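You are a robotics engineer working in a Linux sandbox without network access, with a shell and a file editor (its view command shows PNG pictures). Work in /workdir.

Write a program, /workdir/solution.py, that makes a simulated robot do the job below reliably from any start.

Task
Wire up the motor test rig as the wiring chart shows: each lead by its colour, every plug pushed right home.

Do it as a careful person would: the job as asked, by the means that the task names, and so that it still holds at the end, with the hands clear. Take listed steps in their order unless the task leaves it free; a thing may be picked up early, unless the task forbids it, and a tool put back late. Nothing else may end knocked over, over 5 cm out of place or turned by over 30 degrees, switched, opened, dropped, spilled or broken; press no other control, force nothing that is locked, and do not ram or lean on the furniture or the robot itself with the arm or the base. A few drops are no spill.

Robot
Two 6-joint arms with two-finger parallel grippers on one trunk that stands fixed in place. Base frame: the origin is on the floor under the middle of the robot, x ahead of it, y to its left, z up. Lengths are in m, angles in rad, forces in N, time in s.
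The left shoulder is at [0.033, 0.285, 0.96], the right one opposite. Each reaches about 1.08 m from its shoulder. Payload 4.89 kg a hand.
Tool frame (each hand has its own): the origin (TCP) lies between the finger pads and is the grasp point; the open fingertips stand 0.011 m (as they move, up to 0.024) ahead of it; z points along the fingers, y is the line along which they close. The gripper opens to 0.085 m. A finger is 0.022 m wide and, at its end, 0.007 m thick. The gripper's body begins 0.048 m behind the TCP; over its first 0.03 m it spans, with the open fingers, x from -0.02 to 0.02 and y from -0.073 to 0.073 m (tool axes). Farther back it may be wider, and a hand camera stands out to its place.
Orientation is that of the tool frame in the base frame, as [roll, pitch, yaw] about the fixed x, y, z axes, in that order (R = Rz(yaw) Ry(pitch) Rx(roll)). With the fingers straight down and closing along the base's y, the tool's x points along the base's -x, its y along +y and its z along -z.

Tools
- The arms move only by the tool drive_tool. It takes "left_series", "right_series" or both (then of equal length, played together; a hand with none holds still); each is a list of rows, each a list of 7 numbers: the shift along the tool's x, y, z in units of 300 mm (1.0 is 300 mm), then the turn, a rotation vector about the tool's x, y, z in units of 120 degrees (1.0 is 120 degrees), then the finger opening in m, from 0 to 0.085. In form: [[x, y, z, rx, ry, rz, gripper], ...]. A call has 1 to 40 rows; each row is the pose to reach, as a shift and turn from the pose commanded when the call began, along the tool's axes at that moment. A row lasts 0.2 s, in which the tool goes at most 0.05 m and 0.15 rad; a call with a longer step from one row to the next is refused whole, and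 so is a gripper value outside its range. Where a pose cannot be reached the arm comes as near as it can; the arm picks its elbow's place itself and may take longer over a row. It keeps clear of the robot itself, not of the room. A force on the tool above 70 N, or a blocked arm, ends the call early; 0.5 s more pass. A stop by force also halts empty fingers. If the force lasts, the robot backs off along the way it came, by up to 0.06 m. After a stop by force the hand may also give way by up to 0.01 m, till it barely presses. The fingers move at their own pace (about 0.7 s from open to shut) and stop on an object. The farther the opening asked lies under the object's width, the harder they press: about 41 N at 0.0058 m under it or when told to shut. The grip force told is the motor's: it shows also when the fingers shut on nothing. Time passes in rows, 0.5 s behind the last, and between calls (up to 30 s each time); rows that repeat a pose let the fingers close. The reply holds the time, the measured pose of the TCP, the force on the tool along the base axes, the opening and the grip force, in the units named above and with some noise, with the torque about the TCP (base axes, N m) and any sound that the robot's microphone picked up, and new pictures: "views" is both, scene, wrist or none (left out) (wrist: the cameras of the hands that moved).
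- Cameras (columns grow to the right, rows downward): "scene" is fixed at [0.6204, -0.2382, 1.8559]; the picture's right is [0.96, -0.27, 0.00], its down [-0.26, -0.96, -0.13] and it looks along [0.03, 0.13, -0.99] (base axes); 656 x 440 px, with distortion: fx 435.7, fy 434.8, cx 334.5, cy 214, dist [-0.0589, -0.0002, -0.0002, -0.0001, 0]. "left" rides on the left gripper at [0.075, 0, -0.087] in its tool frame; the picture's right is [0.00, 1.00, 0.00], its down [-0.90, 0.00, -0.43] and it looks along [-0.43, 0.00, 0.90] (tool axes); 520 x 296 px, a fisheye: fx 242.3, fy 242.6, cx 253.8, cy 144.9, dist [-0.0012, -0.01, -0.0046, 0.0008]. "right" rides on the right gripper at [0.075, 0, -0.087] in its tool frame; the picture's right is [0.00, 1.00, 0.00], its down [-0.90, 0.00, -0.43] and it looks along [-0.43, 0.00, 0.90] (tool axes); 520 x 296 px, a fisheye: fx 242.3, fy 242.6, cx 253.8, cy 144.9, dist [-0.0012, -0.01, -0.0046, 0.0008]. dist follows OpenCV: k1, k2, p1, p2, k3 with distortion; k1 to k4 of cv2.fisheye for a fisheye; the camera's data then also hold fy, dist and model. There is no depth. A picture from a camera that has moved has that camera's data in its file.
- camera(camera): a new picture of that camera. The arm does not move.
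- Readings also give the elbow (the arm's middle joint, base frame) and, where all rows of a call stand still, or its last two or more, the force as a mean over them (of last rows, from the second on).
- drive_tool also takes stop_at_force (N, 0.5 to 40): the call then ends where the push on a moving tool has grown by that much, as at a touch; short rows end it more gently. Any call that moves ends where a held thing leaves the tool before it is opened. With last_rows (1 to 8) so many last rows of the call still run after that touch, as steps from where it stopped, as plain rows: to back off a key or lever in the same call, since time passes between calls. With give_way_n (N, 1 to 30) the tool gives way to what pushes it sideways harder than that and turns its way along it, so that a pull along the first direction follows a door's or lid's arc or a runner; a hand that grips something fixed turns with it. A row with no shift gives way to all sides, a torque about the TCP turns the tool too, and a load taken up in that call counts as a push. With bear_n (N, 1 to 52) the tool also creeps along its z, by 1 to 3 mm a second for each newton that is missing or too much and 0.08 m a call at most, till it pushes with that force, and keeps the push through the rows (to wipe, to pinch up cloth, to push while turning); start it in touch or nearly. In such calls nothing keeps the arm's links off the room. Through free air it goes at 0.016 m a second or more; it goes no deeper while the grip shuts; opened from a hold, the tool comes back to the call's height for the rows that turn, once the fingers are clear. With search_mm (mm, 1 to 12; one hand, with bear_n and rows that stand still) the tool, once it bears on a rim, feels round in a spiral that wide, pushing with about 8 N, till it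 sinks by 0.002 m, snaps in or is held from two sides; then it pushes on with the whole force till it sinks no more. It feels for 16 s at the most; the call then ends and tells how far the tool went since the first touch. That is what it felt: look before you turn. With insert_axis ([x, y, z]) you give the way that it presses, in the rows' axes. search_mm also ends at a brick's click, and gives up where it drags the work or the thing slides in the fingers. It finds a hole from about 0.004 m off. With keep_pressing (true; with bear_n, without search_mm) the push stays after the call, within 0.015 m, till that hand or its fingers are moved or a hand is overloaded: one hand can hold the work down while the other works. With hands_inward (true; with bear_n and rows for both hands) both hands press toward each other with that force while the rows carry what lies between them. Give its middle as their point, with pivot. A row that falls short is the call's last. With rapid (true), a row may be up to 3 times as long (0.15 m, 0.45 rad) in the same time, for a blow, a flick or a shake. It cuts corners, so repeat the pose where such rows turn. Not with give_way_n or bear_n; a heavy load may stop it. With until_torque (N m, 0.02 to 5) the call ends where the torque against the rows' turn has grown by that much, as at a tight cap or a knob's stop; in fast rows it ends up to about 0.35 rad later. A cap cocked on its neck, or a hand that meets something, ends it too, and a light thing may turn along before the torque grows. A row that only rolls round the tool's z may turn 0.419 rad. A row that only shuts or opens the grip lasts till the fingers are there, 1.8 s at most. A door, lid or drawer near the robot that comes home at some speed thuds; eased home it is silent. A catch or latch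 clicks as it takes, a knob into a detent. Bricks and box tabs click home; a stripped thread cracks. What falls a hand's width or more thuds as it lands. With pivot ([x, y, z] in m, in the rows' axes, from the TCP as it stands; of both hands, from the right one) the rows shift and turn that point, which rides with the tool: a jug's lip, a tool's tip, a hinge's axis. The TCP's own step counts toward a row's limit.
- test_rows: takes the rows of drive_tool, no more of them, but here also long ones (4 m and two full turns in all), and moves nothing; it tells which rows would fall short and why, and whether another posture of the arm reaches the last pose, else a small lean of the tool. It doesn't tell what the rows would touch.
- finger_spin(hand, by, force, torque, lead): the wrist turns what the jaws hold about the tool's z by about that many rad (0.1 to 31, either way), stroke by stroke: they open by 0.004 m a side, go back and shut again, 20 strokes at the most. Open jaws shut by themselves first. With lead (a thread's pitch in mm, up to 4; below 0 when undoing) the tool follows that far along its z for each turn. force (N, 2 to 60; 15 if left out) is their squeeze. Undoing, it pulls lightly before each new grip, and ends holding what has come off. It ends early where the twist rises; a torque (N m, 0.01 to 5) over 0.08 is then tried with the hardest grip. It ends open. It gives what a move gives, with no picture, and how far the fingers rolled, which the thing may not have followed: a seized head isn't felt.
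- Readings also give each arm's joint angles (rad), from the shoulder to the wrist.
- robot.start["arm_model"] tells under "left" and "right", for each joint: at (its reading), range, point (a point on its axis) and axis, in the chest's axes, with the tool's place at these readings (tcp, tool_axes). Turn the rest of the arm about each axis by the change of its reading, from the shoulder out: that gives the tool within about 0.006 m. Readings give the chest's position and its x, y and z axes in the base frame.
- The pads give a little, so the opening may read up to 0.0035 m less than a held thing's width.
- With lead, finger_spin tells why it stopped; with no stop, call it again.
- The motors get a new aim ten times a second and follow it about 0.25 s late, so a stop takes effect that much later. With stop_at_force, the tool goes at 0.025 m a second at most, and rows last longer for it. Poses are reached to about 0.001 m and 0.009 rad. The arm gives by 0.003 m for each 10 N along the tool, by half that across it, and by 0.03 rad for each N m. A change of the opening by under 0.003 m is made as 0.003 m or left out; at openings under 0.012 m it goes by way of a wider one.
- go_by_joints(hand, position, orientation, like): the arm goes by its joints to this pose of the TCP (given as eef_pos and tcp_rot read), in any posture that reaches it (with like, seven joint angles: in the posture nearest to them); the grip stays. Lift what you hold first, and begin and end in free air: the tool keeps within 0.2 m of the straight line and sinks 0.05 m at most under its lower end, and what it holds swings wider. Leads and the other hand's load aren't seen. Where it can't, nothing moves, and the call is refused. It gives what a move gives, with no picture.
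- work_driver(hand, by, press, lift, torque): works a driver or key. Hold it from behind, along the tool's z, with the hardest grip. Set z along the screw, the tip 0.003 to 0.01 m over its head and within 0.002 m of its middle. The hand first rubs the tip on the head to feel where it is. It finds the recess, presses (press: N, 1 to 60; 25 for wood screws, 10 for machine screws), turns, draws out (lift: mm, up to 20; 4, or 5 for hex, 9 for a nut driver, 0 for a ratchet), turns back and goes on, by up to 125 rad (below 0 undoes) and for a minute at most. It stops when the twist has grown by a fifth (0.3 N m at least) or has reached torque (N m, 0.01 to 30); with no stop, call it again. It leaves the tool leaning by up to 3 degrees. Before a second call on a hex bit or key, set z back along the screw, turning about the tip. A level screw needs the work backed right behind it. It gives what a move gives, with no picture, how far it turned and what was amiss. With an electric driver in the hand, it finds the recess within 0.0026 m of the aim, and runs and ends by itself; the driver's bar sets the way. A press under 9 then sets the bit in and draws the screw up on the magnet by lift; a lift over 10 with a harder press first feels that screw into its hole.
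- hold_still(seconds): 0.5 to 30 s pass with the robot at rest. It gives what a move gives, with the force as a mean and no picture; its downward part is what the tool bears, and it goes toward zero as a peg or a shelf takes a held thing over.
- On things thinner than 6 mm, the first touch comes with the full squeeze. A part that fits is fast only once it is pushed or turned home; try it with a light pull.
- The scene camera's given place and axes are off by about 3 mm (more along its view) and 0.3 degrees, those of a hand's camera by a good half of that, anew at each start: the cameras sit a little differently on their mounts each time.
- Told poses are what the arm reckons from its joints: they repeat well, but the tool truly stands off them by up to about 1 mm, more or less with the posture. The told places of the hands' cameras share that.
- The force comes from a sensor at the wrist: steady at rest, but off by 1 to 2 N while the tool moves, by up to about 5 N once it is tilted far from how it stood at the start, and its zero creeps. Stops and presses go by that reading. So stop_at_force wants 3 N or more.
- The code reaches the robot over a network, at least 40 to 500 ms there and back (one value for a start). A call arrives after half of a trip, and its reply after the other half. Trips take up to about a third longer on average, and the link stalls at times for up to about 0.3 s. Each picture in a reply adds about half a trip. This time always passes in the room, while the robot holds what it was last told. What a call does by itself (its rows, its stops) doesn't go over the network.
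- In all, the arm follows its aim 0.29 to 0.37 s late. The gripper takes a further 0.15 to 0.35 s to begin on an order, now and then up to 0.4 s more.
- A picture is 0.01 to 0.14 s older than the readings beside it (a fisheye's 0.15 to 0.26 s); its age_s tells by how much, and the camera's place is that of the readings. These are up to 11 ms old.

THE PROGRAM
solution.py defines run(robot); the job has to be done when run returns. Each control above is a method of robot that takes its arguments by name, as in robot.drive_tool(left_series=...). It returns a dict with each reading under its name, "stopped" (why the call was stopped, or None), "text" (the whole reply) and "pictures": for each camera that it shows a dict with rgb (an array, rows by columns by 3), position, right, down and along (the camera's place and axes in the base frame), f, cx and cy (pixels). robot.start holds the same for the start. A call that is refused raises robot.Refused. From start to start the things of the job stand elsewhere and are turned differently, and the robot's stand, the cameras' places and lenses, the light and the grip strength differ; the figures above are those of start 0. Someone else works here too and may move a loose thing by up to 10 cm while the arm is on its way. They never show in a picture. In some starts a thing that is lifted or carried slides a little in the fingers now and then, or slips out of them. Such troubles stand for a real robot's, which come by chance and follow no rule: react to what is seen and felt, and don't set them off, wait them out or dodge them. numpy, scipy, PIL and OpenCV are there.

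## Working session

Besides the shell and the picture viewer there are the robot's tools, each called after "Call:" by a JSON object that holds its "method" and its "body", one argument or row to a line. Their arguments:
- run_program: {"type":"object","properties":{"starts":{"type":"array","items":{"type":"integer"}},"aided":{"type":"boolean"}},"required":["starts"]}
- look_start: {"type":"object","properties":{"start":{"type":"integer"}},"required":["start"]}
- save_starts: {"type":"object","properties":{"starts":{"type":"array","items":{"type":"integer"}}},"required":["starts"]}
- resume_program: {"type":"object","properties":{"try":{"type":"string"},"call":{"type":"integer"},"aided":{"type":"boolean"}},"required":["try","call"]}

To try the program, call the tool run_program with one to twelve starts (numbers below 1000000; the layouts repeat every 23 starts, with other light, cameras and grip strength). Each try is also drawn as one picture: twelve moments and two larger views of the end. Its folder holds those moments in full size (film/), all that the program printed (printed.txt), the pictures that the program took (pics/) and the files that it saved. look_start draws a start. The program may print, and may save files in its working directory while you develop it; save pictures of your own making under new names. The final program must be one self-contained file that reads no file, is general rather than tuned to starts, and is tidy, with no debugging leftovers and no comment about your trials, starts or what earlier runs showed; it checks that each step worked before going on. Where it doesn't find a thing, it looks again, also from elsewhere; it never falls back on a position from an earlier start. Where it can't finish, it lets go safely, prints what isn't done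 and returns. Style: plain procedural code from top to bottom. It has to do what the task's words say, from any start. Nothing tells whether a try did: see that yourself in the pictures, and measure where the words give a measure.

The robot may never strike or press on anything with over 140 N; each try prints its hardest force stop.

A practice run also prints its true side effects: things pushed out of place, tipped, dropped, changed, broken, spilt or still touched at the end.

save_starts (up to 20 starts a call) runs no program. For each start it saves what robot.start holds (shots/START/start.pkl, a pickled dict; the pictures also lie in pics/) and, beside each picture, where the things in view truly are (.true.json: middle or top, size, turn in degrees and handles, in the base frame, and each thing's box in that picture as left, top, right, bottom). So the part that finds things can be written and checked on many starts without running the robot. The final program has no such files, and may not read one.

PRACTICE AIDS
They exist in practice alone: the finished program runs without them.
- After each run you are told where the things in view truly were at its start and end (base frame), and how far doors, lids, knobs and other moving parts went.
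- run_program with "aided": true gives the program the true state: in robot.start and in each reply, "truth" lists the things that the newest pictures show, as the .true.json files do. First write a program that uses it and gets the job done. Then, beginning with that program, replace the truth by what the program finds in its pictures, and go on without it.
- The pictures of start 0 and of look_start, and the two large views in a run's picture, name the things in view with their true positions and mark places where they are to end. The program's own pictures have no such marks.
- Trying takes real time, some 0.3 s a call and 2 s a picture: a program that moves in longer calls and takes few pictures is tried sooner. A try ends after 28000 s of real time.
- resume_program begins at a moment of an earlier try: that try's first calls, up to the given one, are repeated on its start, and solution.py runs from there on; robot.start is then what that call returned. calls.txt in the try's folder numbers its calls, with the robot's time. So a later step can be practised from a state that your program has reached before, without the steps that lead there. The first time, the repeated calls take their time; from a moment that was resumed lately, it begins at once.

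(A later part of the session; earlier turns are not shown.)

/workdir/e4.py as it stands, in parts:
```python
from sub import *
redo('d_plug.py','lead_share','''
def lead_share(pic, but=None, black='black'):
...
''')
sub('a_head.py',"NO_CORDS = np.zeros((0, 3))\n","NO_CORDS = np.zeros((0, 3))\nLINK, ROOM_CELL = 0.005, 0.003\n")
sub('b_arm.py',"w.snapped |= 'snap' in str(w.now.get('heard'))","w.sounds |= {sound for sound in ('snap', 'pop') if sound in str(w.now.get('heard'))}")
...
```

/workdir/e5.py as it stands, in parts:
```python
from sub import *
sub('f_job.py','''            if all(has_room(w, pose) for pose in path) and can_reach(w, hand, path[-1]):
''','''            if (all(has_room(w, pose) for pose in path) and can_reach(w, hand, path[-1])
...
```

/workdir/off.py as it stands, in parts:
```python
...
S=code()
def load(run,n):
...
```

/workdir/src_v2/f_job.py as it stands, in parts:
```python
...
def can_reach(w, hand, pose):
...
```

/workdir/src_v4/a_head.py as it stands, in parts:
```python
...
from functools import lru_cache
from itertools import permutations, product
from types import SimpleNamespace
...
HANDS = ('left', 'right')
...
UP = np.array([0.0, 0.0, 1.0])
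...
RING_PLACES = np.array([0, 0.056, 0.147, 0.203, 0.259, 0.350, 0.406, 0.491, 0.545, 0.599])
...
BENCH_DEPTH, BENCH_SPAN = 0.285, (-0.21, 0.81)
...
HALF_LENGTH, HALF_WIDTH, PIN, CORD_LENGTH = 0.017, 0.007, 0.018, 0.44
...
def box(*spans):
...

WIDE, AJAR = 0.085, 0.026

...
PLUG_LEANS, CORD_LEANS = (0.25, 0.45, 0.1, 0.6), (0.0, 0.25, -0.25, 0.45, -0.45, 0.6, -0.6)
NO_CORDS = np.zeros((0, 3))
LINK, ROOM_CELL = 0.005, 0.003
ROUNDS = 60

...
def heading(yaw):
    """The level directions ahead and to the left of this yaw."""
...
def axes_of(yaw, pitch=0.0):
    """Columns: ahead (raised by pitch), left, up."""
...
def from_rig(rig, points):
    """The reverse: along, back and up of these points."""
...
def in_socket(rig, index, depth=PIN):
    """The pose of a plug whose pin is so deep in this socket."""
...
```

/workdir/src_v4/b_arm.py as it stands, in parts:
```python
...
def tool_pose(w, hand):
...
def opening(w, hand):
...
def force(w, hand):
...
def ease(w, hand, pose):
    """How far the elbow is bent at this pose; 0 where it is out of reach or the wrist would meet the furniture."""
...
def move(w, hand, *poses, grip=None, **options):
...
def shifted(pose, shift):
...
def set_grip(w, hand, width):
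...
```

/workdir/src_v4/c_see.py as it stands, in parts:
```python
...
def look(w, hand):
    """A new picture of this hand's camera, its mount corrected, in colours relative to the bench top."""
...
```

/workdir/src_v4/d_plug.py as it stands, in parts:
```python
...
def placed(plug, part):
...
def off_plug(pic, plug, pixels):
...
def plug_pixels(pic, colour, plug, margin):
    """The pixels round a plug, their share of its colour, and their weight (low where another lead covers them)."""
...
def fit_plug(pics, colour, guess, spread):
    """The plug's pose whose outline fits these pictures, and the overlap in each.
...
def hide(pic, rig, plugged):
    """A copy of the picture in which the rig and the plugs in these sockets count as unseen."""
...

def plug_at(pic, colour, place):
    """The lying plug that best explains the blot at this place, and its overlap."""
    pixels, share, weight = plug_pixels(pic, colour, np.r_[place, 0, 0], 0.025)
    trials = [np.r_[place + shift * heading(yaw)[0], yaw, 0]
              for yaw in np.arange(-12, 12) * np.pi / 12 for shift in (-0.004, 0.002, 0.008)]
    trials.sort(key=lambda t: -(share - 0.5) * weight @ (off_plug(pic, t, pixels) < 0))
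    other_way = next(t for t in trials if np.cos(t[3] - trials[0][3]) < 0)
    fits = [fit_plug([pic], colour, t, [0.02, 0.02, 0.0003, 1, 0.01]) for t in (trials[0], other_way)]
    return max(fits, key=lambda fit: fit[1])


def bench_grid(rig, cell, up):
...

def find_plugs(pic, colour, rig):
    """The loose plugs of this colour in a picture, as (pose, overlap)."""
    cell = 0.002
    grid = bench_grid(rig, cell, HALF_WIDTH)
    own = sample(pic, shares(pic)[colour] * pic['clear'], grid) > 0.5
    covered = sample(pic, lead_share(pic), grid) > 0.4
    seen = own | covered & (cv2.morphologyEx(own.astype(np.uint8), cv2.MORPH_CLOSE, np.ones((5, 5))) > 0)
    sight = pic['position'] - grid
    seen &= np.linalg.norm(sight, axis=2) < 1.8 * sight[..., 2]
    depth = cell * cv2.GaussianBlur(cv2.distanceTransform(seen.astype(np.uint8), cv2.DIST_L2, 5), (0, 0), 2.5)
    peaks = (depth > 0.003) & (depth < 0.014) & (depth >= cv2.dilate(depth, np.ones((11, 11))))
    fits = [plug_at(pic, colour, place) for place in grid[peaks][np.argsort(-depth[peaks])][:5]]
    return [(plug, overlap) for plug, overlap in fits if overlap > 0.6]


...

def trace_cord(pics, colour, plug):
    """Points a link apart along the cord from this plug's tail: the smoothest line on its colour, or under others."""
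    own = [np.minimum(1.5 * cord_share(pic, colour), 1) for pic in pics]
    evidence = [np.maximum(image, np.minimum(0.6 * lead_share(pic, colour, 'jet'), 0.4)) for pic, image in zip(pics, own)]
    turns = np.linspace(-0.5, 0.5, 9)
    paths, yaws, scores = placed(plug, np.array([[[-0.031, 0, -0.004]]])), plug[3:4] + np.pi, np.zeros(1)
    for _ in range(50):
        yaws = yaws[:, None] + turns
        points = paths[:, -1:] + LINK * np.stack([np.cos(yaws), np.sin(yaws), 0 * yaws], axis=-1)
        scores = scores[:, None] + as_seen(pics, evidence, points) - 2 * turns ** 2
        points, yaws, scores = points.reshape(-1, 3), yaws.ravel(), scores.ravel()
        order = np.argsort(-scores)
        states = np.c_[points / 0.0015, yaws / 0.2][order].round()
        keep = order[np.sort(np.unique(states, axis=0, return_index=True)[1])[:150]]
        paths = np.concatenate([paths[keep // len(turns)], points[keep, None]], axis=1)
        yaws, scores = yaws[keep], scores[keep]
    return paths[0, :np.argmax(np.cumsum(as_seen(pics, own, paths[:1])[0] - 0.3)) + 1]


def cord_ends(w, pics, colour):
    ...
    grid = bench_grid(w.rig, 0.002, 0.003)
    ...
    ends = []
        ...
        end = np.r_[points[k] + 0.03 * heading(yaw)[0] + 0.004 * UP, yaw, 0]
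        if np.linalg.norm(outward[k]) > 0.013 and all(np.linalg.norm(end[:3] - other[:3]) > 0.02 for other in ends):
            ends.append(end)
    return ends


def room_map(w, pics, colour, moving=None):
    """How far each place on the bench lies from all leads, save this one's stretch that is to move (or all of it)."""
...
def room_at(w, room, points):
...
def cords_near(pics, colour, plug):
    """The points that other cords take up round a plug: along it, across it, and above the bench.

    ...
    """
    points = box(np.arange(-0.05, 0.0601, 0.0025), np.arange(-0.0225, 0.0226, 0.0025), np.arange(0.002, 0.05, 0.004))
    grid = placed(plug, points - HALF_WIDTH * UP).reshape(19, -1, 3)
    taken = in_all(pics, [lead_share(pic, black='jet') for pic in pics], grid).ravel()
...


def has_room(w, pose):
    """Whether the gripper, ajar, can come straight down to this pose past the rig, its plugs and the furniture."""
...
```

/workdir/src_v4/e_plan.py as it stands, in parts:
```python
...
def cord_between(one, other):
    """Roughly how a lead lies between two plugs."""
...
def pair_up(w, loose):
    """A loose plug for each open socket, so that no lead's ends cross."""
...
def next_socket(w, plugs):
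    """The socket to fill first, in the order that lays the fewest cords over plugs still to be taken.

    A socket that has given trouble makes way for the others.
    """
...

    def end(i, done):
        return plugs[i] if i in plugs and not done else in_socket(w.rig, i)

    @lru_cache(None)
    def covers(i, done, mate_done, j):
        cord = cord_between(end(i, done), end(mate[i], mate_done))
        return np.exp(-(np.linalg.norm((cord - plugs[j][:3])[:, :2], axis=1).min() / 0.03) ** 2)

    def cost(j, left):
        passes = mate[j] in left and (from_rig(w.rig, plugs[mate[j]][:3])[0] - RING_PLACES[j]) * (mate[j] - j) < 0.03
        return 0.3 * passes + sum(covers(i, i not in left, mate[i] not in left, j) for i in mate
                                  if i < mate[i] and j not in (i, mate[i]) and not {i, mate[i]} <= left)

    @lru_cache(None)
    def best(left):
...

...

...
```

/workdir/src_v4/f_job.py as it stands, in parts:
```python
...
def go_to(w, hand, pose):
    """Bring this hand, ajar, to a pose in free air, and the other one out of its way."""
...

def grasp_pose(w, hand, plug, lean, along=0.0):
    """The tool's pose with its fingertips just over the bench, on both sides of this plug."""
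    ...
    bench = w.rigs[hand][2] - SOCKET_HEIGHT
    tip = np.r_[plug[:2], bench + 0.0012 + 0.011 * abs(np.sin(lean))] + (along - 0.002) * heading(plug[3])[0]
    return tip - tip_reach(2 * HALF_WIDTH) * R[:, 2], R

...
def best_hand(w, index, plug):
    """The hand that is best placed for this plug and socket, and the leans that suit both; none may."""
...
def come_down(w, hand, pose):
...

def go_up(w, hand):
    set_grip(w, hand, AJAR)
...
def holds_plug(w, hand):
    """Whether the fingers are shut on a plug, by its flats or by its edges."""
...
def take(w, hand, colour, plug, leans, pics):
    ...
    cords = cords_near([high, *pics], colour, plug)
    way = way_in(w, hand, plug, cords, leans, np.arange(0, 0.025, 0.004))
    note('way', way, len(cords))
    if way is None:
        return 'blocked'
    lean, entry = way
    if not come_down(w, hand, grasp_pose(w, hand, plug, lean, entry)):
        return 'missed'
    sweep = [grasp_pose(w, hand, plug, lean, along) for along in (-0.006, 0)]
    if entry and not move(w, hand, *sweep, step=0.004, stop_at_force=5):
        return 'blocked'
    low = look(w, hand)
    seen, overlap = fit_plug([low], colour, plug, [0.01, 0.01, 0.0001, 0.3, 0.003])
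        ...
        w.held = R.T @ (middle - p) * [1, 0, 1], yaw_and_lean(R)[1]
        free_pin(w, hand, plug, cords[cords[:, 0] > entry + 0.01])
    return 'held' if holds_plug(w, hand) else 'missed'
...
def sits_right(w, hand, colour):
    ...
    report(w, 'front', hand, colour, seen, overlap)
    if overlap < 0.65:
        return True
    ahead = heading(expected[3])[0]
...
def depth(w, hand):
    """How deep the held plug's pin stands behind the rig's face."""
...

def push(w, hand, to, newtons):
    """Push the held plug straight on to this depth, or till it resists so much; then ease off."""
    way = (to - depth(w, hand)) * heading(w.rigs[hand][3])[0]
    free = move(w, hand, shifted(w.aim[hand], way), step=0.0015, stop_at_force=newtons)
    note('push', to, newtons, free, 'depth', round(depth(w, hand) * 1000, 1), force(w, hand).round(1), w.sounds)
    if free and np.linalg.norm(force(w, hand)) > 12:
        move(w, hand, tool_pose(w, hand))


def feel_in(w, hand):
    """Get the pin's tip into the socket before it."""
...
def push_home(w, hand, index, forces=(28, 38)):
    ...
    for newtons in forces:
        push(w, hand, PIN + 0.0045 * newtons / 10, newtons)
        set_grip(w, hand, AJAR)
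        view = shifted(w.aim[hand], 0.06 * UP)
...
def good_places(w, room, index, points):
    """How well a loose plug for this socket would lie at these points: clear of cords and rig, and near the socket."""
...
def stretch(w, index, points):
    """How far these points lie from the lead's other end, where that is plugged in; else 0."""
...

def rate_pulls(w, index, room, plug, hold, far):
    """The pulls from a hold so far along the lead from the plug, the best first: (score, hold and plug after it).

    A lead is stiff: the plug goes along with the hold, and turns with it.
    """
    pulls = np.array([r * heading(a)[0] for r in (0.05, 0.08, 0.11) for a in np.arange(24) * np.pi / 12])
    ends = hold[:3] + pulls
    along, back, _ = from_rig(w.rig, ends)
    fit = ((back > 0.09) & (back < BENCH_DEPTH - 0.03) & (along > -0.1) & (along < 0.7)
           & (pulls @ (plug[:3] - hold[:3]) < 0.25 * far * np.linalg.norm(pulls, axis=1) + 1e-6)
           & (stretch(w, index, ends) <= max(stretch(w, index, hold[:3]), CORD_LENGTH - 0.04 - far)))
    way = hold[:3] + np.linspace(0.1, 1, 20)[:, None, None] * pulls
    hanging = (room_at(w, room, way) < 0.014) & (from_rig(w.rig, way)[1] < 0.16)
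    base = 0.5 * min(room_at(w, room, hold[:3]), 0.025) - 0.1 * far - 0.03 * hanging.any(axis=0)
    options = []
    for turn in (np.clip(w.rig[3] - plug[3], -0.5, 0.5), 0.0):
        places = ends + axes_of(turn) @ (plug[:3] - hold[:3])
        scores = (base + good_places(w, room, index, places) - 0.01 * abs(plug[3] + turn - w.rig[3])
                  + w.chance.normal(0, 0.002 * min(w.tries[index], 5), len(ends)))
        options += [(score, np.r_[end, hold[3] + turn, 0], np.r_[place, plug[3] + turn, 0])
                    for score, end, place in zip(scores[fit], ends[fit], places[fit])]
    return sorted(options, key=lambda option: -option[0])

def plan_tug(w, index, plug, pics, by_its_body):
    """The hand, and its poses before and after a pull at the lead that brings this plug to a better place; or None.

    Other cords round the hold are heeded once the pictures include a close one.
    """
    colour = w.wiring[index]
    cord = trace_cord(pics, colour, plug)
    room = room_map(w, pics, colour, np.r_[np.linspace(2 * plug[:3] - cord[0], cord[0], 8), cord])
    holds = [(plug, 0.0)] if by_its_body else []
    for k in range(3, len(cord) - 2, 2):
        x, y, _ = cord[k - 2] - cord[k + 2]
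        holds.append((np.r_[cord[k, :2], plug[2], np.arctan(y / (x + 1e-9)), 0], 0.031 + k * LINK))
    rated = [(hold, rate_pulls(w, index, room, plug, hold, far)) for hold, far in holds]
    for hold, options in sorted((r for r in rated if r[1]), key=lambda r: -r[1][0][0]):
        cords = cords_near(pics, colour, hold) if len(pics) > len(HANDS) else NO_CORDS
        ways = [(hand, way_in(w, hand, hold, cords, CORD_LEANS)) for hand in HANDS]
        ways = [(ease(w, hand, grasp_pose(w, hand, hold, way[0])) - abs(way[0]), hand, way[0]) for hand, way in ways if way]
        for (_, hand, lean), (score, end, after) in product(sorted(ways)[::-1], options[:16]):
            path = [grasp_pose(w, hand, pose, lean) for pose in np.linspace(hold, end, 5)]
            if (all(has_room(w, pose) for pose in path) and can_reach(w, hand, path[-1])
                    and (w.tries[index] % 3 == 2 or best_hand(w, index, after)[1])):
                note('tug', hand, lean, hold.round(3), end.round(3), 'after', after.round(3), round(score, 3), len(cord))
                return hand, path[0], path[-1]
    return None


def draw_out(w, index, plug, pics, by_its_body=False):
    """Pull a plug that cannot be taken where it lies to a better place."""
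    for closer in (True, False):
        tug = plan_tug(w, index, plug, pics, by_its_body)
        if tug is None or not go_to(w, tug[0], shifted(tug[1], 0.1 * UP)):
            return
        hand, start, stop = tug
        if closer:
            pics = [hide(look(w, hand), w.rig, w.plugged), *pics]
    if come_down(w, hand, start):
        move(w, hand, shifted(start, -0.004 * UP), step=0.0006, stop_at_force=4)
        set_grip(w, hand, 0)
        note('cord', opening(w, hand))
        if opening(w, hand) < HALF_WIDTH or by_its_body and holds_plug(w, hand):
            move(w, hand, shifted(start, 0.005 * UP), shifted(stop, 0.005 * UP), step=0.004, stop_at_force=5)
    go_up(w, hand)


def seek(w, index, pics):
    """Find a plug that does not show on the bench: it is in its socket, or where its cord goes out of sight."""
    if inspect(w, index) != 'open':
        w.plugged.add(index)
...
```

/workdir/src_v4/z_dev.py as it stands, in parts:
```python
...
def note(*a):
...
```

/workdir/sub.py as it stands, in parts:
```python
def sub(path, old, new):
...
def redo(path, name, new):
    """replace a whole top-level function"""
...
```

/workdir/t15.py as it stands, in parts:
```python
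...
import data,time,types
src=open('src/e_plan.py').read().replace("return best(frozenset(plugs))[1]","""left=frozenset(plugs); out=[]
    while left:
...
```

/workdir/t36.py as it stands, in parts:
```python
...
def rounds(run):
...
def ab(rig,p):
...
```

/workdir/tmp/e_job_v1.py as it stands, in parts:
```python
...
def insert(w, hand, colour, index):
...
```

View /workdir/runs/014_start118/film.png

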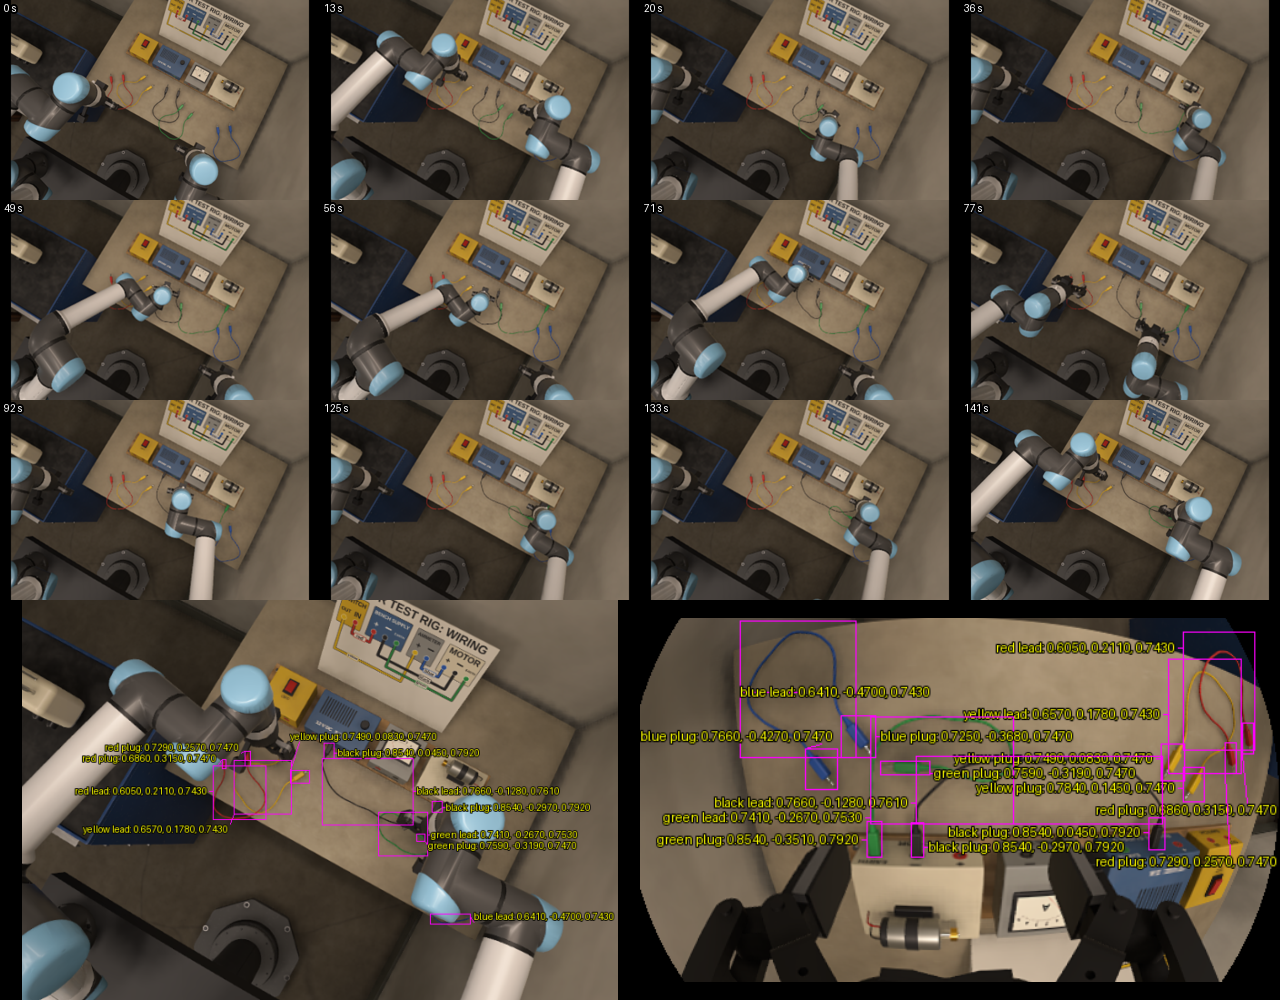

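```bash
cd /workdir; python3 brief.py '010_*' '011_*' | cut -c1-190
```

```text
010_start47 L1 12 2r:miss 1reS 9g 5y 3k 8k 0ye 2re 4g:cordsT 4g 6b 7be
010_start57 L11 16 9g!p3 3k 4g 8ke!p0[POP] 6be 8k:miss 8ke 5ye 2r 1r:cordsT 1re 0ye 7be!p3S 4g:cordsT 4g:cordsT 4g
010_start58 L12 12 9g 8k 5ye 3k 0ye 4g 2re 6b:reachT 1r 6be 7b:reachT 7be
010_start59 L13 26 8k 5ye 3k:cordsT 0ye 4ge 6be 9g 3k:cordsT 3k 2r:cordsT 1re 2r:reach[ARM] 7b:reachT 2r:reach[ARM] 7be 2r:reach[ARM] -- 2r:reach[ARM] 2r:reach[ARM] -- 2r:reach[ARM] 2r:reach
010_start64 L18 17 9ge 8k 5ye 4ge 3k:reachT 0y:cordsT 2r 0ye 1r:reachT 1r 3k 6b:reachT 7b:cordsT 6b:cordsT 6be 7b:cordsT 7b
010_start69 L0 11 4ge 8k 5y:reachT 3k 5ye 0ye 2re 1re 6be 9g 7be
011_start104 L12 11 9g 8k 5y 3k 0y 2r 1r 4g 6b:reachT 7b 6b
011_start105 L13 16 8k 5y 3k:miss 3k:miss 3k:missT 4ge 6b 9g 7b:reachT 1r 7b 3k 0y:reachT 0y:cordsT 2r 0y
011_start106 L14 12 9g 8k 4g 3k 2r 0y 1r:reachT 5y 1r 6b 7b:reachT 7b
011_start108 L16 10 3k 9g 8k 4g 5y 2r 0y 1r 6b 7b
011_start109 L17 26 3k:blkT 4g 6b 9g 3k:cordsT 8k 3k:cordsT 5ye 0y!p0 0y 2r 1r 7b:reachT 7b 3k:cordsTx 3k:reachT 3k!p0 3k:miss 3k:miss 3k:missT 3k:miss 3k:miss 3k:missT 3k:miss 3k:miss 3k:mi
011_start111 L19 11 3k 9g 8k 4g:reachT 4g 5y 6b 2r 0y 1r 7b
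011_start113 L21 16 3k 4g:cordsT 6b 7b 9ge 4g:cordsT 4g 8k:cordsT 8k:cordsT 8k:reachTx 0y 5y 2r 1r 8k:cordsT 8k
011_start114 L22 11 3k 4g 9g 8k 5y 2r 0yS 6b 1r:reachT 1r 7b
011_start94 L2 12 8k 9g 5y 3k 0y 2r 1r 4g:cordsT 4g:cordsT 4g 6b 7b
011_start95 L3 26 9g 3k 8k 5y 2r 1r 0y:reachT 0ye 4g:cordsTx 4g:cordsTx 4g:cordsTx 7b:reachT 4g:cordsTx 4g:cordsTx 4g:cordsTx 4g:cordsTx 4g:cordsTx 4g:cordsTx 4g:cordsT[POP] 7b 6b:cordsT 6b:
011_start96 L4 10 3k 4g 6b 7b 9g 8k 0y 5y 2r 1r
011_start97 L5 13 9g 8k 5y 3k:reachT 0y 3k:cordsT 3k 2r 1r 4g 6b:reachT 7b 6b
```

```bash
cd /workdir && cat sub.py && cat > tmp/edit5.py <<'E'
import sys; sys.path.insert(0,'/workdir')
from sub import sub, redo

sub('a_head.py', "WIDE, AJAR = 0.085, 0.026", "WIDE, AJAR, NARROW = 0.085, 0.026, 0.016")
sub('a_head.py', "NO_CORDS = np.zeros((0, 3))\n", "NO_CORDS = np.zeros((0, 3))\nENTRIES = box(np.arange(-6, 7) * 0.004, np.arange(-3, 4) * 0.008)\n")

redo('d_plug.py', 'plug_at', '''def plug_at(pic, colour, place):
    """The lying plug that best explains the blot at this place, and how plain it is by its outline and its cord."""
    pixels, share, weight = plug_pixels(pic, colour, np.r_[place, 0, 0], 0.025)
    trials = [np.r_[place + shift * heading(yaw)[0], yaw, 0]
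              for yaw in np.arange(-12, 12) * np.pi / 12 for shift in (-0.004, 0.002, 0.008)]
    trials.sort(key=lambda t: -(share - 0.5) * weight @ (off_plug(pic, t, pixels) < 0))
    other_way = next(t for t in trials if np.cos(t[3] - trials[0][3]) < 0)
    fits = [fit_plug([pic], colour, t, [0.02, 0.02, 0.0003, 1, 0.01]) for t in (trials[0], other_way)]
    return max(((plug, overlap + LINK * len(trace_cord([pic], colour, plug, 24))) for plug, overlap in fits),
               key=lambda fit: fit[1])
''')
sub('d_plug.py', '''def find_plugs(pic, colour, rig):
    """The loose plugs of this colour in a picture, as (pose, overlap)."""''', '''def on_bench(rig, points):
    """Which of these points lie where a plug's middle can."""
    along, back, _ = from_rig(rig, points)
    return ((along > BENCH_SPAN[0] + 0.01) & (along < BENCH_SPAN[1] - 0.01) & (back < BENCH_DEPTH - 0.01)
            & ((back > 0.023) | (along < -0.06) | (along > RING_PLACES[-1] + 0.05)))


def find_plugs(pic, colour, rig):
    """The loose plugs of this colour in a picture, as (pose, plainness)."""''')
sub('d_plug.py', '''np.ones((11, 11))))
    fits = [plug_at(pic, colour, place) for place in grid[peaks][np.argsort(-depth[peaks])][:5]]
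    return [(plug, overlap) for plug, overlap in fits if overlap > 0.6]''', '''np.ones((11, 11)))) & on_bench(rig, grid)
    fits = [plug_at(pic, colour, place) for place in grid[peaks][np.argsort(-depth[peaks])][:5]]
    return [(plug, plainness) for plug, plainness in fits if plainness > 0.72 and on_bench(rig, plug[:3])]''')
sub('d_plug.py', "def trace_cord(pics, colour, plug):", "def trace_cord(pics, colour, plug, links):")
sub('d_plug.py', "    for _ in range(50):\n        yaws", "    for _ in range(links):\n        yaws")
sub('d_plug.py', '''        if np.linalg.norm(outward[k]) > 0.013 and all(np.linalg.norm(end[:3] - other[:3]) > 0.02 for other in ends):
''', '''        if (np.linalg.norm(outward[k]) > 0.013 and from_rig(w.rig, end[:3])[1] < BENCH_DEPTH - 0.04
                and all(np.linalg.norm(end[:3] - other[:3]) > 0.02 for other in ends)):
''')
sub('d_plug.py', "np.arange(-0.0225, 0.0226, 0.0025), np.arange(0.002, 0.05, 0.004))\n    grid = placed(plug, points - HALF_WIDTH * UP).reshape(19, -1, 3)",
    "np.arange(-13, 14) * 0.0025, np.arange(0.002, 0.05, 0.004))\n    grid = placed(plug, points - HALF_WIDTH * UP).reshape(27, -1, 3)")

redo('f_job.py', 'way_in', '''def in_the_way(cords, lean, ahead, aside, width):
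    """Whether fingers so far apart meet these cords as they come down so far ahead of a plug's middle and aside."""
    x, slope = cords[:, 0] + 0.002 - ahead, cords[:, 2] * np.tan(lean)
    return np.sum((x < 0.012 - np.minimum(slope, 0)) & (x > -0.012 - np.maximum(slope, 0))
                  & (np.abs(cords[:, 1] - aside) < width / 2 + 0.0096)) > 2


def way_in(w, hand, plug, cords, leans, width=AJAR):
    """How the fingers get down to this plug: (lean, ahead, aside, shut), or None.

    They come down at the nearest place that is free of cords; if there is none for them when open, then shut.
    """
    hanging = cords[cords[:, 2] > 0.011]
    entries = sorted(ENTRIES, key=lambda entry: np.abs(entry) @ [1, 1.5] + 0.002 * (entry[0] < 0))
    leans = [lean for lean in leans if has_room(w, grasp_pose(w, hand, plug, lean))]
    for shut, lean in product((False, True), leans):
        free = (entry for entry in entries if (not in_the_way(hanging, lean, *entry, 0) if shut
                                               else not entry[1] and not in_the_way(cords, lean, *entry, width)))
        for ahead, aside in islice(free, 6):
            poses = [grasp_pose(w, hand, plug, lean, *at) for at in ((ahead, aside), (-0.012, 0))]
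            if all(has_room(w, pose) for pose in poses) and can_reach(w, hand, *poses):
                return lean, ahead, aside, shut
    return None
''')
sub('a_head.py', "import permutations, product", "import islice, permutations, product")
sub('f_job.py', "def grasp_pose(w, hand, plug, lean, along=0.0):", "def grasp_pose(w, hand, plug, lean, ahead=0.0, aside=0.0, up=0.0):")
sub('f_job.py', "    tip = np.r_[plug[:2], bench + 0.0012 + 0.011 * abs(np.sin(lean))] + (along - 0.002) * heading(plug[3])[0]\n",
    "    tip = np.r_[plug[:2], bench + 0.0012 + 0.011 * abs(np.sin(lean))] + axes_of(plug[3]) @ [ahead - 0.002, aside, up]\n")
sub('f_job.py', '''def go_up(w, hand):''', '''def straddle(w, hand, plug, way, width, top):
    """Bring the fingers, so far apart, down on both sides of a plug or cord of this height. Tells whether they got there.

    Cords that cross it are swept off along it. Those that hang over or beside it are spread by coming in shut.
    """
    lean, ahead, aside, shut = way
    w.grip[hand] = 0 if shut else width
    if shut:
        come_down(w, hand, grasp_pose(w, hand, plug, lean, ahead, aside, top))
        if aside and not move(w, hand, grasp_pose(w, hand, plug, lean, ahead, 0, top), step=0.004, stop_at_force=5):
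            return False
        set_grip(w, hand, width)
        move(w, hand, grasp_pose(w, hand, plug, lean, ahead), step=0.003, stop_at_force=7)
    else:
        come_down(w, hand, grasp_pose(w, hand, plug, lean, ahead))
    short = w.aim[hand][0][2] - grasp_pose(w, hand, plug, lean)[0][2]
    note('short', round(short, 4))
    sweep = [grasp_pose(w, hand, plug, lean, x, 0, short) for x in (-0.006 * np.sign(ahead), 0)]
    return short < 0.0055 and (not ahead or move(w, hand, *sweep, step=0.004, stop_at_force=5))


def go_up(w, hand):''')
sub('f_job.py', '''    way = way_in(w, hand, plug, cords, leans, np.arange(0, 0.025, 0.004))
    note('way', way, len(cords))
    if way is None:
        return 'blocked'
    lean, entry = way
    if not come_down(w, hand, grasp_pose(w, hand, plug, lean, entry)):
        return 'missed'
    sweep = [grasp_pose(w, hand, plug, lean, along) for along in (-0.006, 0)]
    if entry and not move(w, hand, *sweep, step=0.004, stop_at_force=5):
        return 'blocked'
''', '''    way = way_in(w, hand, plug, cords, leans)
    note('way', way and np.round(way, 3).tolist(), len(cords))
    if way is None or not straddle(w, hand, plug, way, AJAR, 2 * HALF_WIDTH):
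        return 'blocked'
''')
sub('f_job.py', "cords[cords[:, 0] > entry + 0.01]", "cords[cords[:, 0] > way[1] + 0.01]")
sub('f_job.py', "    if overlap < 0.65:\n        return True", "    if overlap < 0.75:\n        return True")

redo('f_job.py', 'push', '''def push(w, hand, to, newtons):
    """Push the held plug straight on to this depth, or till it resists so much; then keep up a light push."""
    ahead = heading(w.rigs[hand][3])[0]
    free = move(w, hand, shifted(w.aim[hand], (to - depth(w, hand)) * ahead), step=0.0015, stop_at_force=newtons)
    note('push', to, newtons, free, 'depth', round(depth(w, hand) * 1000, 1), force(w, hand).round(1), w.sounds)
    if free and np.linalg.norm(force(w, hand)) > 12:
        move(w, hand, tool_pose(w, hand))
    elif not free and to > PIN:
        move(w, hand, shifted(w.aim[hand], 0.003 * ahead), step=0.0015)
''')
sub('f_job.py', '''        push(w, hand, PIN + 0.0045 * newtons / 10, newtons)
''', '''        push(w, hand, PIN + 0.0045 * newtons / 10, min(newtons + 6, 40))
        if 'snap' not in w.sounds and depth(w, hand) < 0.013:
            return False
''')

redo('f_job.py', 'rate_pulls', '''def rate_pulls(w, index, room, plug, hold, far):
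    """The pulls from a hold so far along the lead from the plug, the best first: (score, hold and plug after it).

    The plug goes along with a near hold, and only trails after a far one.
    """
    pulls = np.array([r * heading(a)[0] for r in (0.05, 0.08, 0.11, 0.14) for a in np.arange(24) * np.pi / 12])
    ends, arm = hold[:3] + pulls, plug[:3] - hold[:3]
    trailing = (arm - pulls) * np.minimum(1, np.linalg.norm(arm) / np.linalg.norm(arm - pulls, axis=1))[:, None]
    places = ends + arm + (trailing - arm) * np.clip((far - 0.06) / 0.05, 0, 1)
    along, back, _ = from_rig(w.rig, ends)
    fit = ((back > 0.09) & (back < BENCH_DEPTH + 0.07) & (along > -0.1) & (along < 0.7)
           & (from_rig(w.rig, places)[1] < 0.2) & (np.linalg.norm(places - plug[:3], axis=1) > 0.04)
           & (pulls @ arm < 0.25 * far * np.linalg.norm(pulls, axis=1) + 1e-6)
           & (stretch(w, index, ends) <= max(stretch(w, index, hold[:3]), CORD_LENGTH - 0.04 - far)))
    way = hold[:3] + np.linspace(0.1, 1, 20)[:, None, None] * pulls
    hanging = (room_at(w, room, way) < 0.014) & (from_rig(w.rig, way)[1] < 0.16)
    whim = 0.002 * min(w.tries[index], 6) * (w.chance.normal() + w.chance.normal(size=len(ends)))
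    scores = (good_places(w, room, index, places) + np.interp(room_at(w, room, hold[:3]), [0.012, 0.021], [0, 0.04])
              - 0.15 * far - 0.02 * hanging.any(axis=0) + whim)
    return [(scores[k], np.r_[ends[k], hold[3:]], np.r_[places[k], plug[3:]]) for k in np.argsort(-scores) if fit[k]]
''')
redo('f_job.py', 'plan_tug', '''def plan_tug(w, index, plug, pics, by_its_body):
    """How to pull this plug to a better place by its lead: the hand, its hold, its way in and the shift; or None.

    Other cords round the hold are heeded once the pictures include a close one.
    """
    colour = w.wiring[index]
    cord = trace_cord(pics, colour, plug, 50)
    room = room_map(w, pics, colour, np.r_[np.linspace(2 * plug[:3] - cord[0], cord[0], 8), cord])
    holds = [(plug, 0.0)] if by_its_body else []
    for k in range(3, len(cord) - 2, 2):
        x, y, _ = cord[k - 2] - cord[k + 2]
        if on_bench(w.rig, cord[k]):
            holds.append((np.r_[cord[k, :2], plug[2], np.arctan(y / (x + 1e-9)), 0], 0.031 + k * LINK))
    rated = [(hold, rate_pulls(w, index, room, plug, hold, far)) for hold, far in holds]
    for hold, options in sorted((r for r in rated if r[1]), key=lambda r: -r[1][0][0]):
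        cords = cords_near(pics, colour, hold) if len(pics) > len(HANDS) else NO_CORDS
        ways = [(hand, way_in(w, hand, hold, cords, CORD_LEANS, AJAR if hold is plug else NARROW)) for hand in HANDS]
        ways = [(ease(w, hand, grasp_pose(w, hand, hold, way[0])) - abs(way[0]), hand, way) for hand, way in ways if way]
        for (_, hand, way), (score, end, after) in product(sorted(ways)[::-1], options[:16]):
            path = [grasp_pose(w, hand, pose, way[0]) for pose in np.linspace(hold, end, 5)]
            if (all(has_room(w, pose) for pose in path) and can_reach(w, hand, path[-1])
                    and (w.tries[index] % 3 == 2 or best_hand(w, index, after)[1])):
                note('tug', hand, way[0], hold.round(3), end.round(3), 'after', after.round(3), round(score, 3), len(cord), np.round(way, 3))
                return hand, hold, way, end[:3] - hold[:3]
    return None
''')
redo('f_job.py', 'draw_out', '''def draw_out(w, index, plug, pics, by_its_body=False):
    """Pull a plug that cannot be taken where it lies to a better place."""
    for closer in (True, False):
        tug = plan_tug(w, index, plug, pics, by_its_body)
        if tug is None:
            return
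        hand, hold, way, pull = tug
        if not go_to(w, hand, grasp_pose(w, hand, hold, way[0], up=0.1)):
            return
        if closer:
            pics = [hide(look(w, hand), w.rig, w.plugged), *pics]
    if straddle(w, hand, hold, way, *((AJAR, 2 * HALF_WIDTH) if hold is plug else (NARROW, 0.009))):
        start = w.aim[hand]
        move(w, hand, shifted(start, -0.004 * UP), step=0.0006, stop_at_force=4)
        set_grip(w, hand, 0)
        note('cord', opening(w, hand))
        if opening(w, hand) < HALF_WIDTH or hold is plug and holds_plug(w, hand):
            lifted = shifted(start, 0.005 * UP)
            move(w, hand, lifted, shifted(lifted, pull), step=0.004, stop_at_force=5)
    go_up(w, hand)
''')

sub('e_plan.py', '''    def end(i, done):
        return plugs[i] if i in plugs and not done else in_socket(w.rig, i)

    @lru_cache(None)
    def covers(i, done, mate_done, j):
        cord = cord_between(end(i, done), end(mate[i], mate_done))
        return np.exp(-(np.linalg.norm((cord - plugs[j][:3])[:, :2], axis=1).min() / 0.03) ** 2)

    def cost(j, left):
        passes = mate[j] in left and (from_rig(w.rig, plugs[mate[j]][:3])[0] - RING_PLACES[j]) * (mate[j] - j) < 0.03
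        return 0.3 * passes + sum(covers(i, i not in left, mate[i] not in left, j) for i in mate
                                  if i < mate[i] and j not in (i, mate[i]) and not {i, mate[i]} <= left)
''', '''    along = {i: from_rig(w.rig, plug[:3])[0] for i, plug in plugs.items()}

    def end(i, done, mate_done):
        if done or i not in plugs:
            return in_socket(w.rig, i)
        apart = RING_PLACES[mate[i]] - along[i]
        turn = np.interp(abs(apart), [0.12, 0.24], [0, mate_done]) * (w.rig[3] + np.sign(apart) - plugs[i][3])
        return plugs[i] + [0, 0, 0, turn, 0]

    @lru_cache(None)
    def covers(i, done, mate_done, j):
        cord = cord_between(end(i, done, mate_done), end(mate[i], mate_done, done))
        return np.exp(-(np.linalg.norm((cord - plugs[j][:3])[:, :2], axis=1).min() / 0.03) ** 2)

    def cost(j, left):
        low, high = sorted((along[j], RING_PLACES[j]))
        passed = sum(0.3 if k == mate[j] else 0.4 if mate[j] in left else 0.6
                     for k in left - {j} if low - 0.02 < along[k] < high + 0.02)
        return passed + sum(covers(i, i not in left, mate[i] not in left, j) for i in mate
                            if i < mate[i] and j not in (i, mate[i]) and not {i, mate[i]} <= left)
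''')
sub('e_plan.py', '''    """The socket to fill first, in the order that lays the fewest cords over plugs still to be taken.

    A socket''', '''    """The socket to fill first, in the order that drags and lays the fewest cords over plugs still to be taken.

    A plug stays where it lies when its mate is carried off, but turns its tail after it. A socket''')
E
python3 tmp/edit5.py && ./build.sh && cat > t40.py <<'E'
from t36 import *
from types import SimpleNamespace
from collections import Counter
A=pickle.load(open('/workdir/tmp/rounds.pkl','rb'))
W='yellow red red black green yellow blue blue black green'.split()
seen=set()
for run,R in A.items():
    L=int(run.split('start')[1])%23
    if L in seen: continue
    seen.add(L); r=R[0]
    w=SimpleNamespace(rig=r['rig'],wiring=W,plugged=set(),tries=Counter())
    plugs=S.pair_up(w,{c:[q for c2,q in r['T'] if c2==c] for c in set(W)})
    o=[]; al=' '.join(f'{W[i][0]}{ab(w.rig,plugs[i])[0]:.2f}' for i in (1,2,0,5,3,8,4,9,6,7) if i in plugs)
    while plugs:
        j=S.next_socket(w,plugs); o.append(str(j)+('k' if W[j]=='black' else W[j][0])); w.plugged.add(j); del plugs[j]
    print(f'L{L:<2}',' '.join(o),'|',al)
E
python3 t40.py
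```

```text
def sub(path, old, new):
    path='/workdir/src/'+path
    s=open(path).read()
    assert s.count(old)==1, (path, s.count(old), old)
    open(path,'w').write(s.replace(old,new))
def redo(path, name, new):
    """replace a whole top-level function"""
    import re
    path='/workdir/src/'+path
    s=open(path).read()
    m=re.search(r'^def '+name+r'\(.*?(?=^def |^# ---|\Z)', s, re.S|re.M)
    assert m, name
    open(path,'w').write(s[:m.start()]+(new.strip('\n')+'\n\n\n' if new.strip() else '')+s[m.end():])
L1  9g 8k 4g 3k 5y 2r 1r 0y 6b 7b | r0.02 r0.09 y0.09 y0.16 b0.21 b0.27 g0.44 g0.51 b0.59 b0.66
L11 3k 4g 6b 9g 8k 0y 7b 5y 2r 1r | r-0.10 r-0.03 y0.10 y0.17 b0.25 b0.32 g0.41 g0.48 b0.59 b0.66
L12 9g 8k 5y 3k 0y 2r 1r 4g 6b 7b | r-0.09 r-0.02 y0.14 y0.20 b0.29 b0.36 g0.48 g0.55 b0.68 b0.74
L13 3k 4g 6b 9g 8k 7b 5y 0y 2r 1r | r-0.17 r-0.10 y0.14 y0.20 b0.26 b0.33 g0.40 g0.47 b0.59 b0.66
L18 5y 3k 0y 2r 4g 1r 9g 8k 6b 7b | r-0.11 r-0.04 y0.15 y0.22 b0.31 b0.39 g0.46 g0.53 b0.69 b0.74
L0  8k 5y 3k 2r 1r 0y 4g 6b 9g 7b | r-0.05 r0.01 y0.14 y0.20 b0.32 b0.38 g0.41 g0.48 b0.58 b0.65
L14 9g 8k 4g 3k 0y 5y 2r 1r 6b 7b | r-0.09 r-0.02 y0.03 y0.10 b0.18 b0.26 g0.39 g0.45 b0.66 b0.71
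L16 9g 8k 3k 4g 5y 6b 7b 2r 0y 1r | r-0.08 r-0.02 y0.04 y0.11 b0.29 b0.36 g0.43 g0.50 b0.65 b0.71
L17 9g 8k 5y 3k 2r 1r 0y 4g 6b 7b | r-0.05 r0.01 y0.12 y0.19 b0.28 b0.35 g0.42 g0.49 b0.62 b0.69
L19 9g 8k 3k 0y 4g 5y 6b 2r 1r 7b | r-0.11 r-0.04 y0.04 y0.11 b0.20 b0.27 g0.42 g0.49 b0.64 b0.69
L21 3k 4g 6b 7b 9g 8k 5y 0y 2r 1r | r-0.15 r-0.08 y0.06 y0.13 b0.26 b0.33 g0.39 g0.45 b0.51 b0.57
L22 3k 4g 9g 8k 5y 2r 0y 1r 6b 7b | r-0.08 r-0.01 y0.07 y0.14 b0.26 b0.33 g0.41 g0.47 b0.65 b0.72
L2  9g 8k 5y 3k 0y 2r 1r 4g 6b 7b | r-0.09 r-0.02 y0.15 y0.22 b0.28 b0.36 g0.41 g0.47 b0.65 b0.71
L3  3k 4g 9g 8k 5y 2r 1r 0y 6b 7b | r-0.06 r-0.00 y0.10 y0.16 b0.25 b0.32 g0.37 g0.44 b0.62 b0.68
L4  3k 4g 6b 7b 9g 8k 0y 5y 2r 1r | r-0.10 r-0.04 y0.09 y0.16 b0.25 b0.31 g0.39 g0.44 b0.54 b0.61
L5  9g 8k 5y 3k 0y 2r 1r 4g 6b 7b | r-0.07 r0.00 y0.14 y0.21 b0.29 b0.36 g0.45 g0.52 b0.68 b0.75
L6  9g 8k 5y 3k 0y 2r 1r 4g 6b 7b | r-0.06 r0.01 y0.14 y0.20 b0.25 b0.32 g0.41 g0.47 b0.65 b0.72
L7  0y 3k 4g 6b 9g 8k 5y 2r 1r 7b | r-0.05 r0.01 y0.13 y0.20 b0.29 b0.35 g0.48 g0.54 b0.59 b0.66
L8  3k 4g 6b 9g 8k 0y 5y 2r 1r 7b | r-0.08 r-0.02 y0.13 y0.20 b0.26 b0.33 g0.42 g0.49 b0.57 b0.63
L9  0y 3k 4g 9g 8k 5y 2r 1r 6b 7b | r-0.09 r-0.02 y0.10 y0.17 b0.31 b0.39 g0.44 g0.51 b0.63 b0.70
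L10 3k 4g 6b 9g 7b 8k 0y 5y 2r 1r | r-0.12 r-0.05 y0.02 y0.10 b0.22 b0.28 g0.41 g0.47 b0.56 b0.63
L15 3k 4g 6b 9g 8k 5y 7b 2r 0y 1r | r-0.06 r0.01 y0.09 y0.16 b0.24 b0.31 g0.44 g0.51 b0.58 b0.64
L20 9g 8k 0y 2r 5y 3k 1r 4g 6b 7b | r-0.04 r0.03 y0.15 y0.22 b0.32 b0.39 g0.47 g0.54 b0.62 b0.68
```

```bash
cd /workdir && ls && wc -l src/*.py solution.py
```

```text
__pycache__
base.py
brief.py
build.sh
calib.py
cam.py
data.py
e1.py
e2.py
e3.py
e4.py
e5.py
mont.py
odd.py
off.py
pics
pk.py
plug.py
pv.py
rig.py
rigs.pkl
runs
shots
solution.py
src
src_v2
src_v3
src_v4
start0
stats.py
sub.py
t1.py
t10.py
t11.py
t12.py
t13.py
t14.py
t15.py
t16.py
t17.py
t18.py
t19.py
t19b.py
t2.py
t20.py
t21.py
t22.py
t23.py
t24.py
t25.py
t26.py
t27.py
t28.py
t29.py
t3.py
t30.py
t31.py
t32.py
t33.py
t34.py
t35.py
t36.py
t37.py
t38.py
t39.py
t4.py
t40.py
t5.py
t6.py
t7.py
t8.py
t9.py
tmp
   156 src/a_head.py
   121 src/b_arm.py
   183 src/c_see.py
   242 src/d_plug.py
    68 src/e_plan.py
   517 src/f_job.py
    71 src/z_dev.py
  1358 solution.py
  2716 total
```

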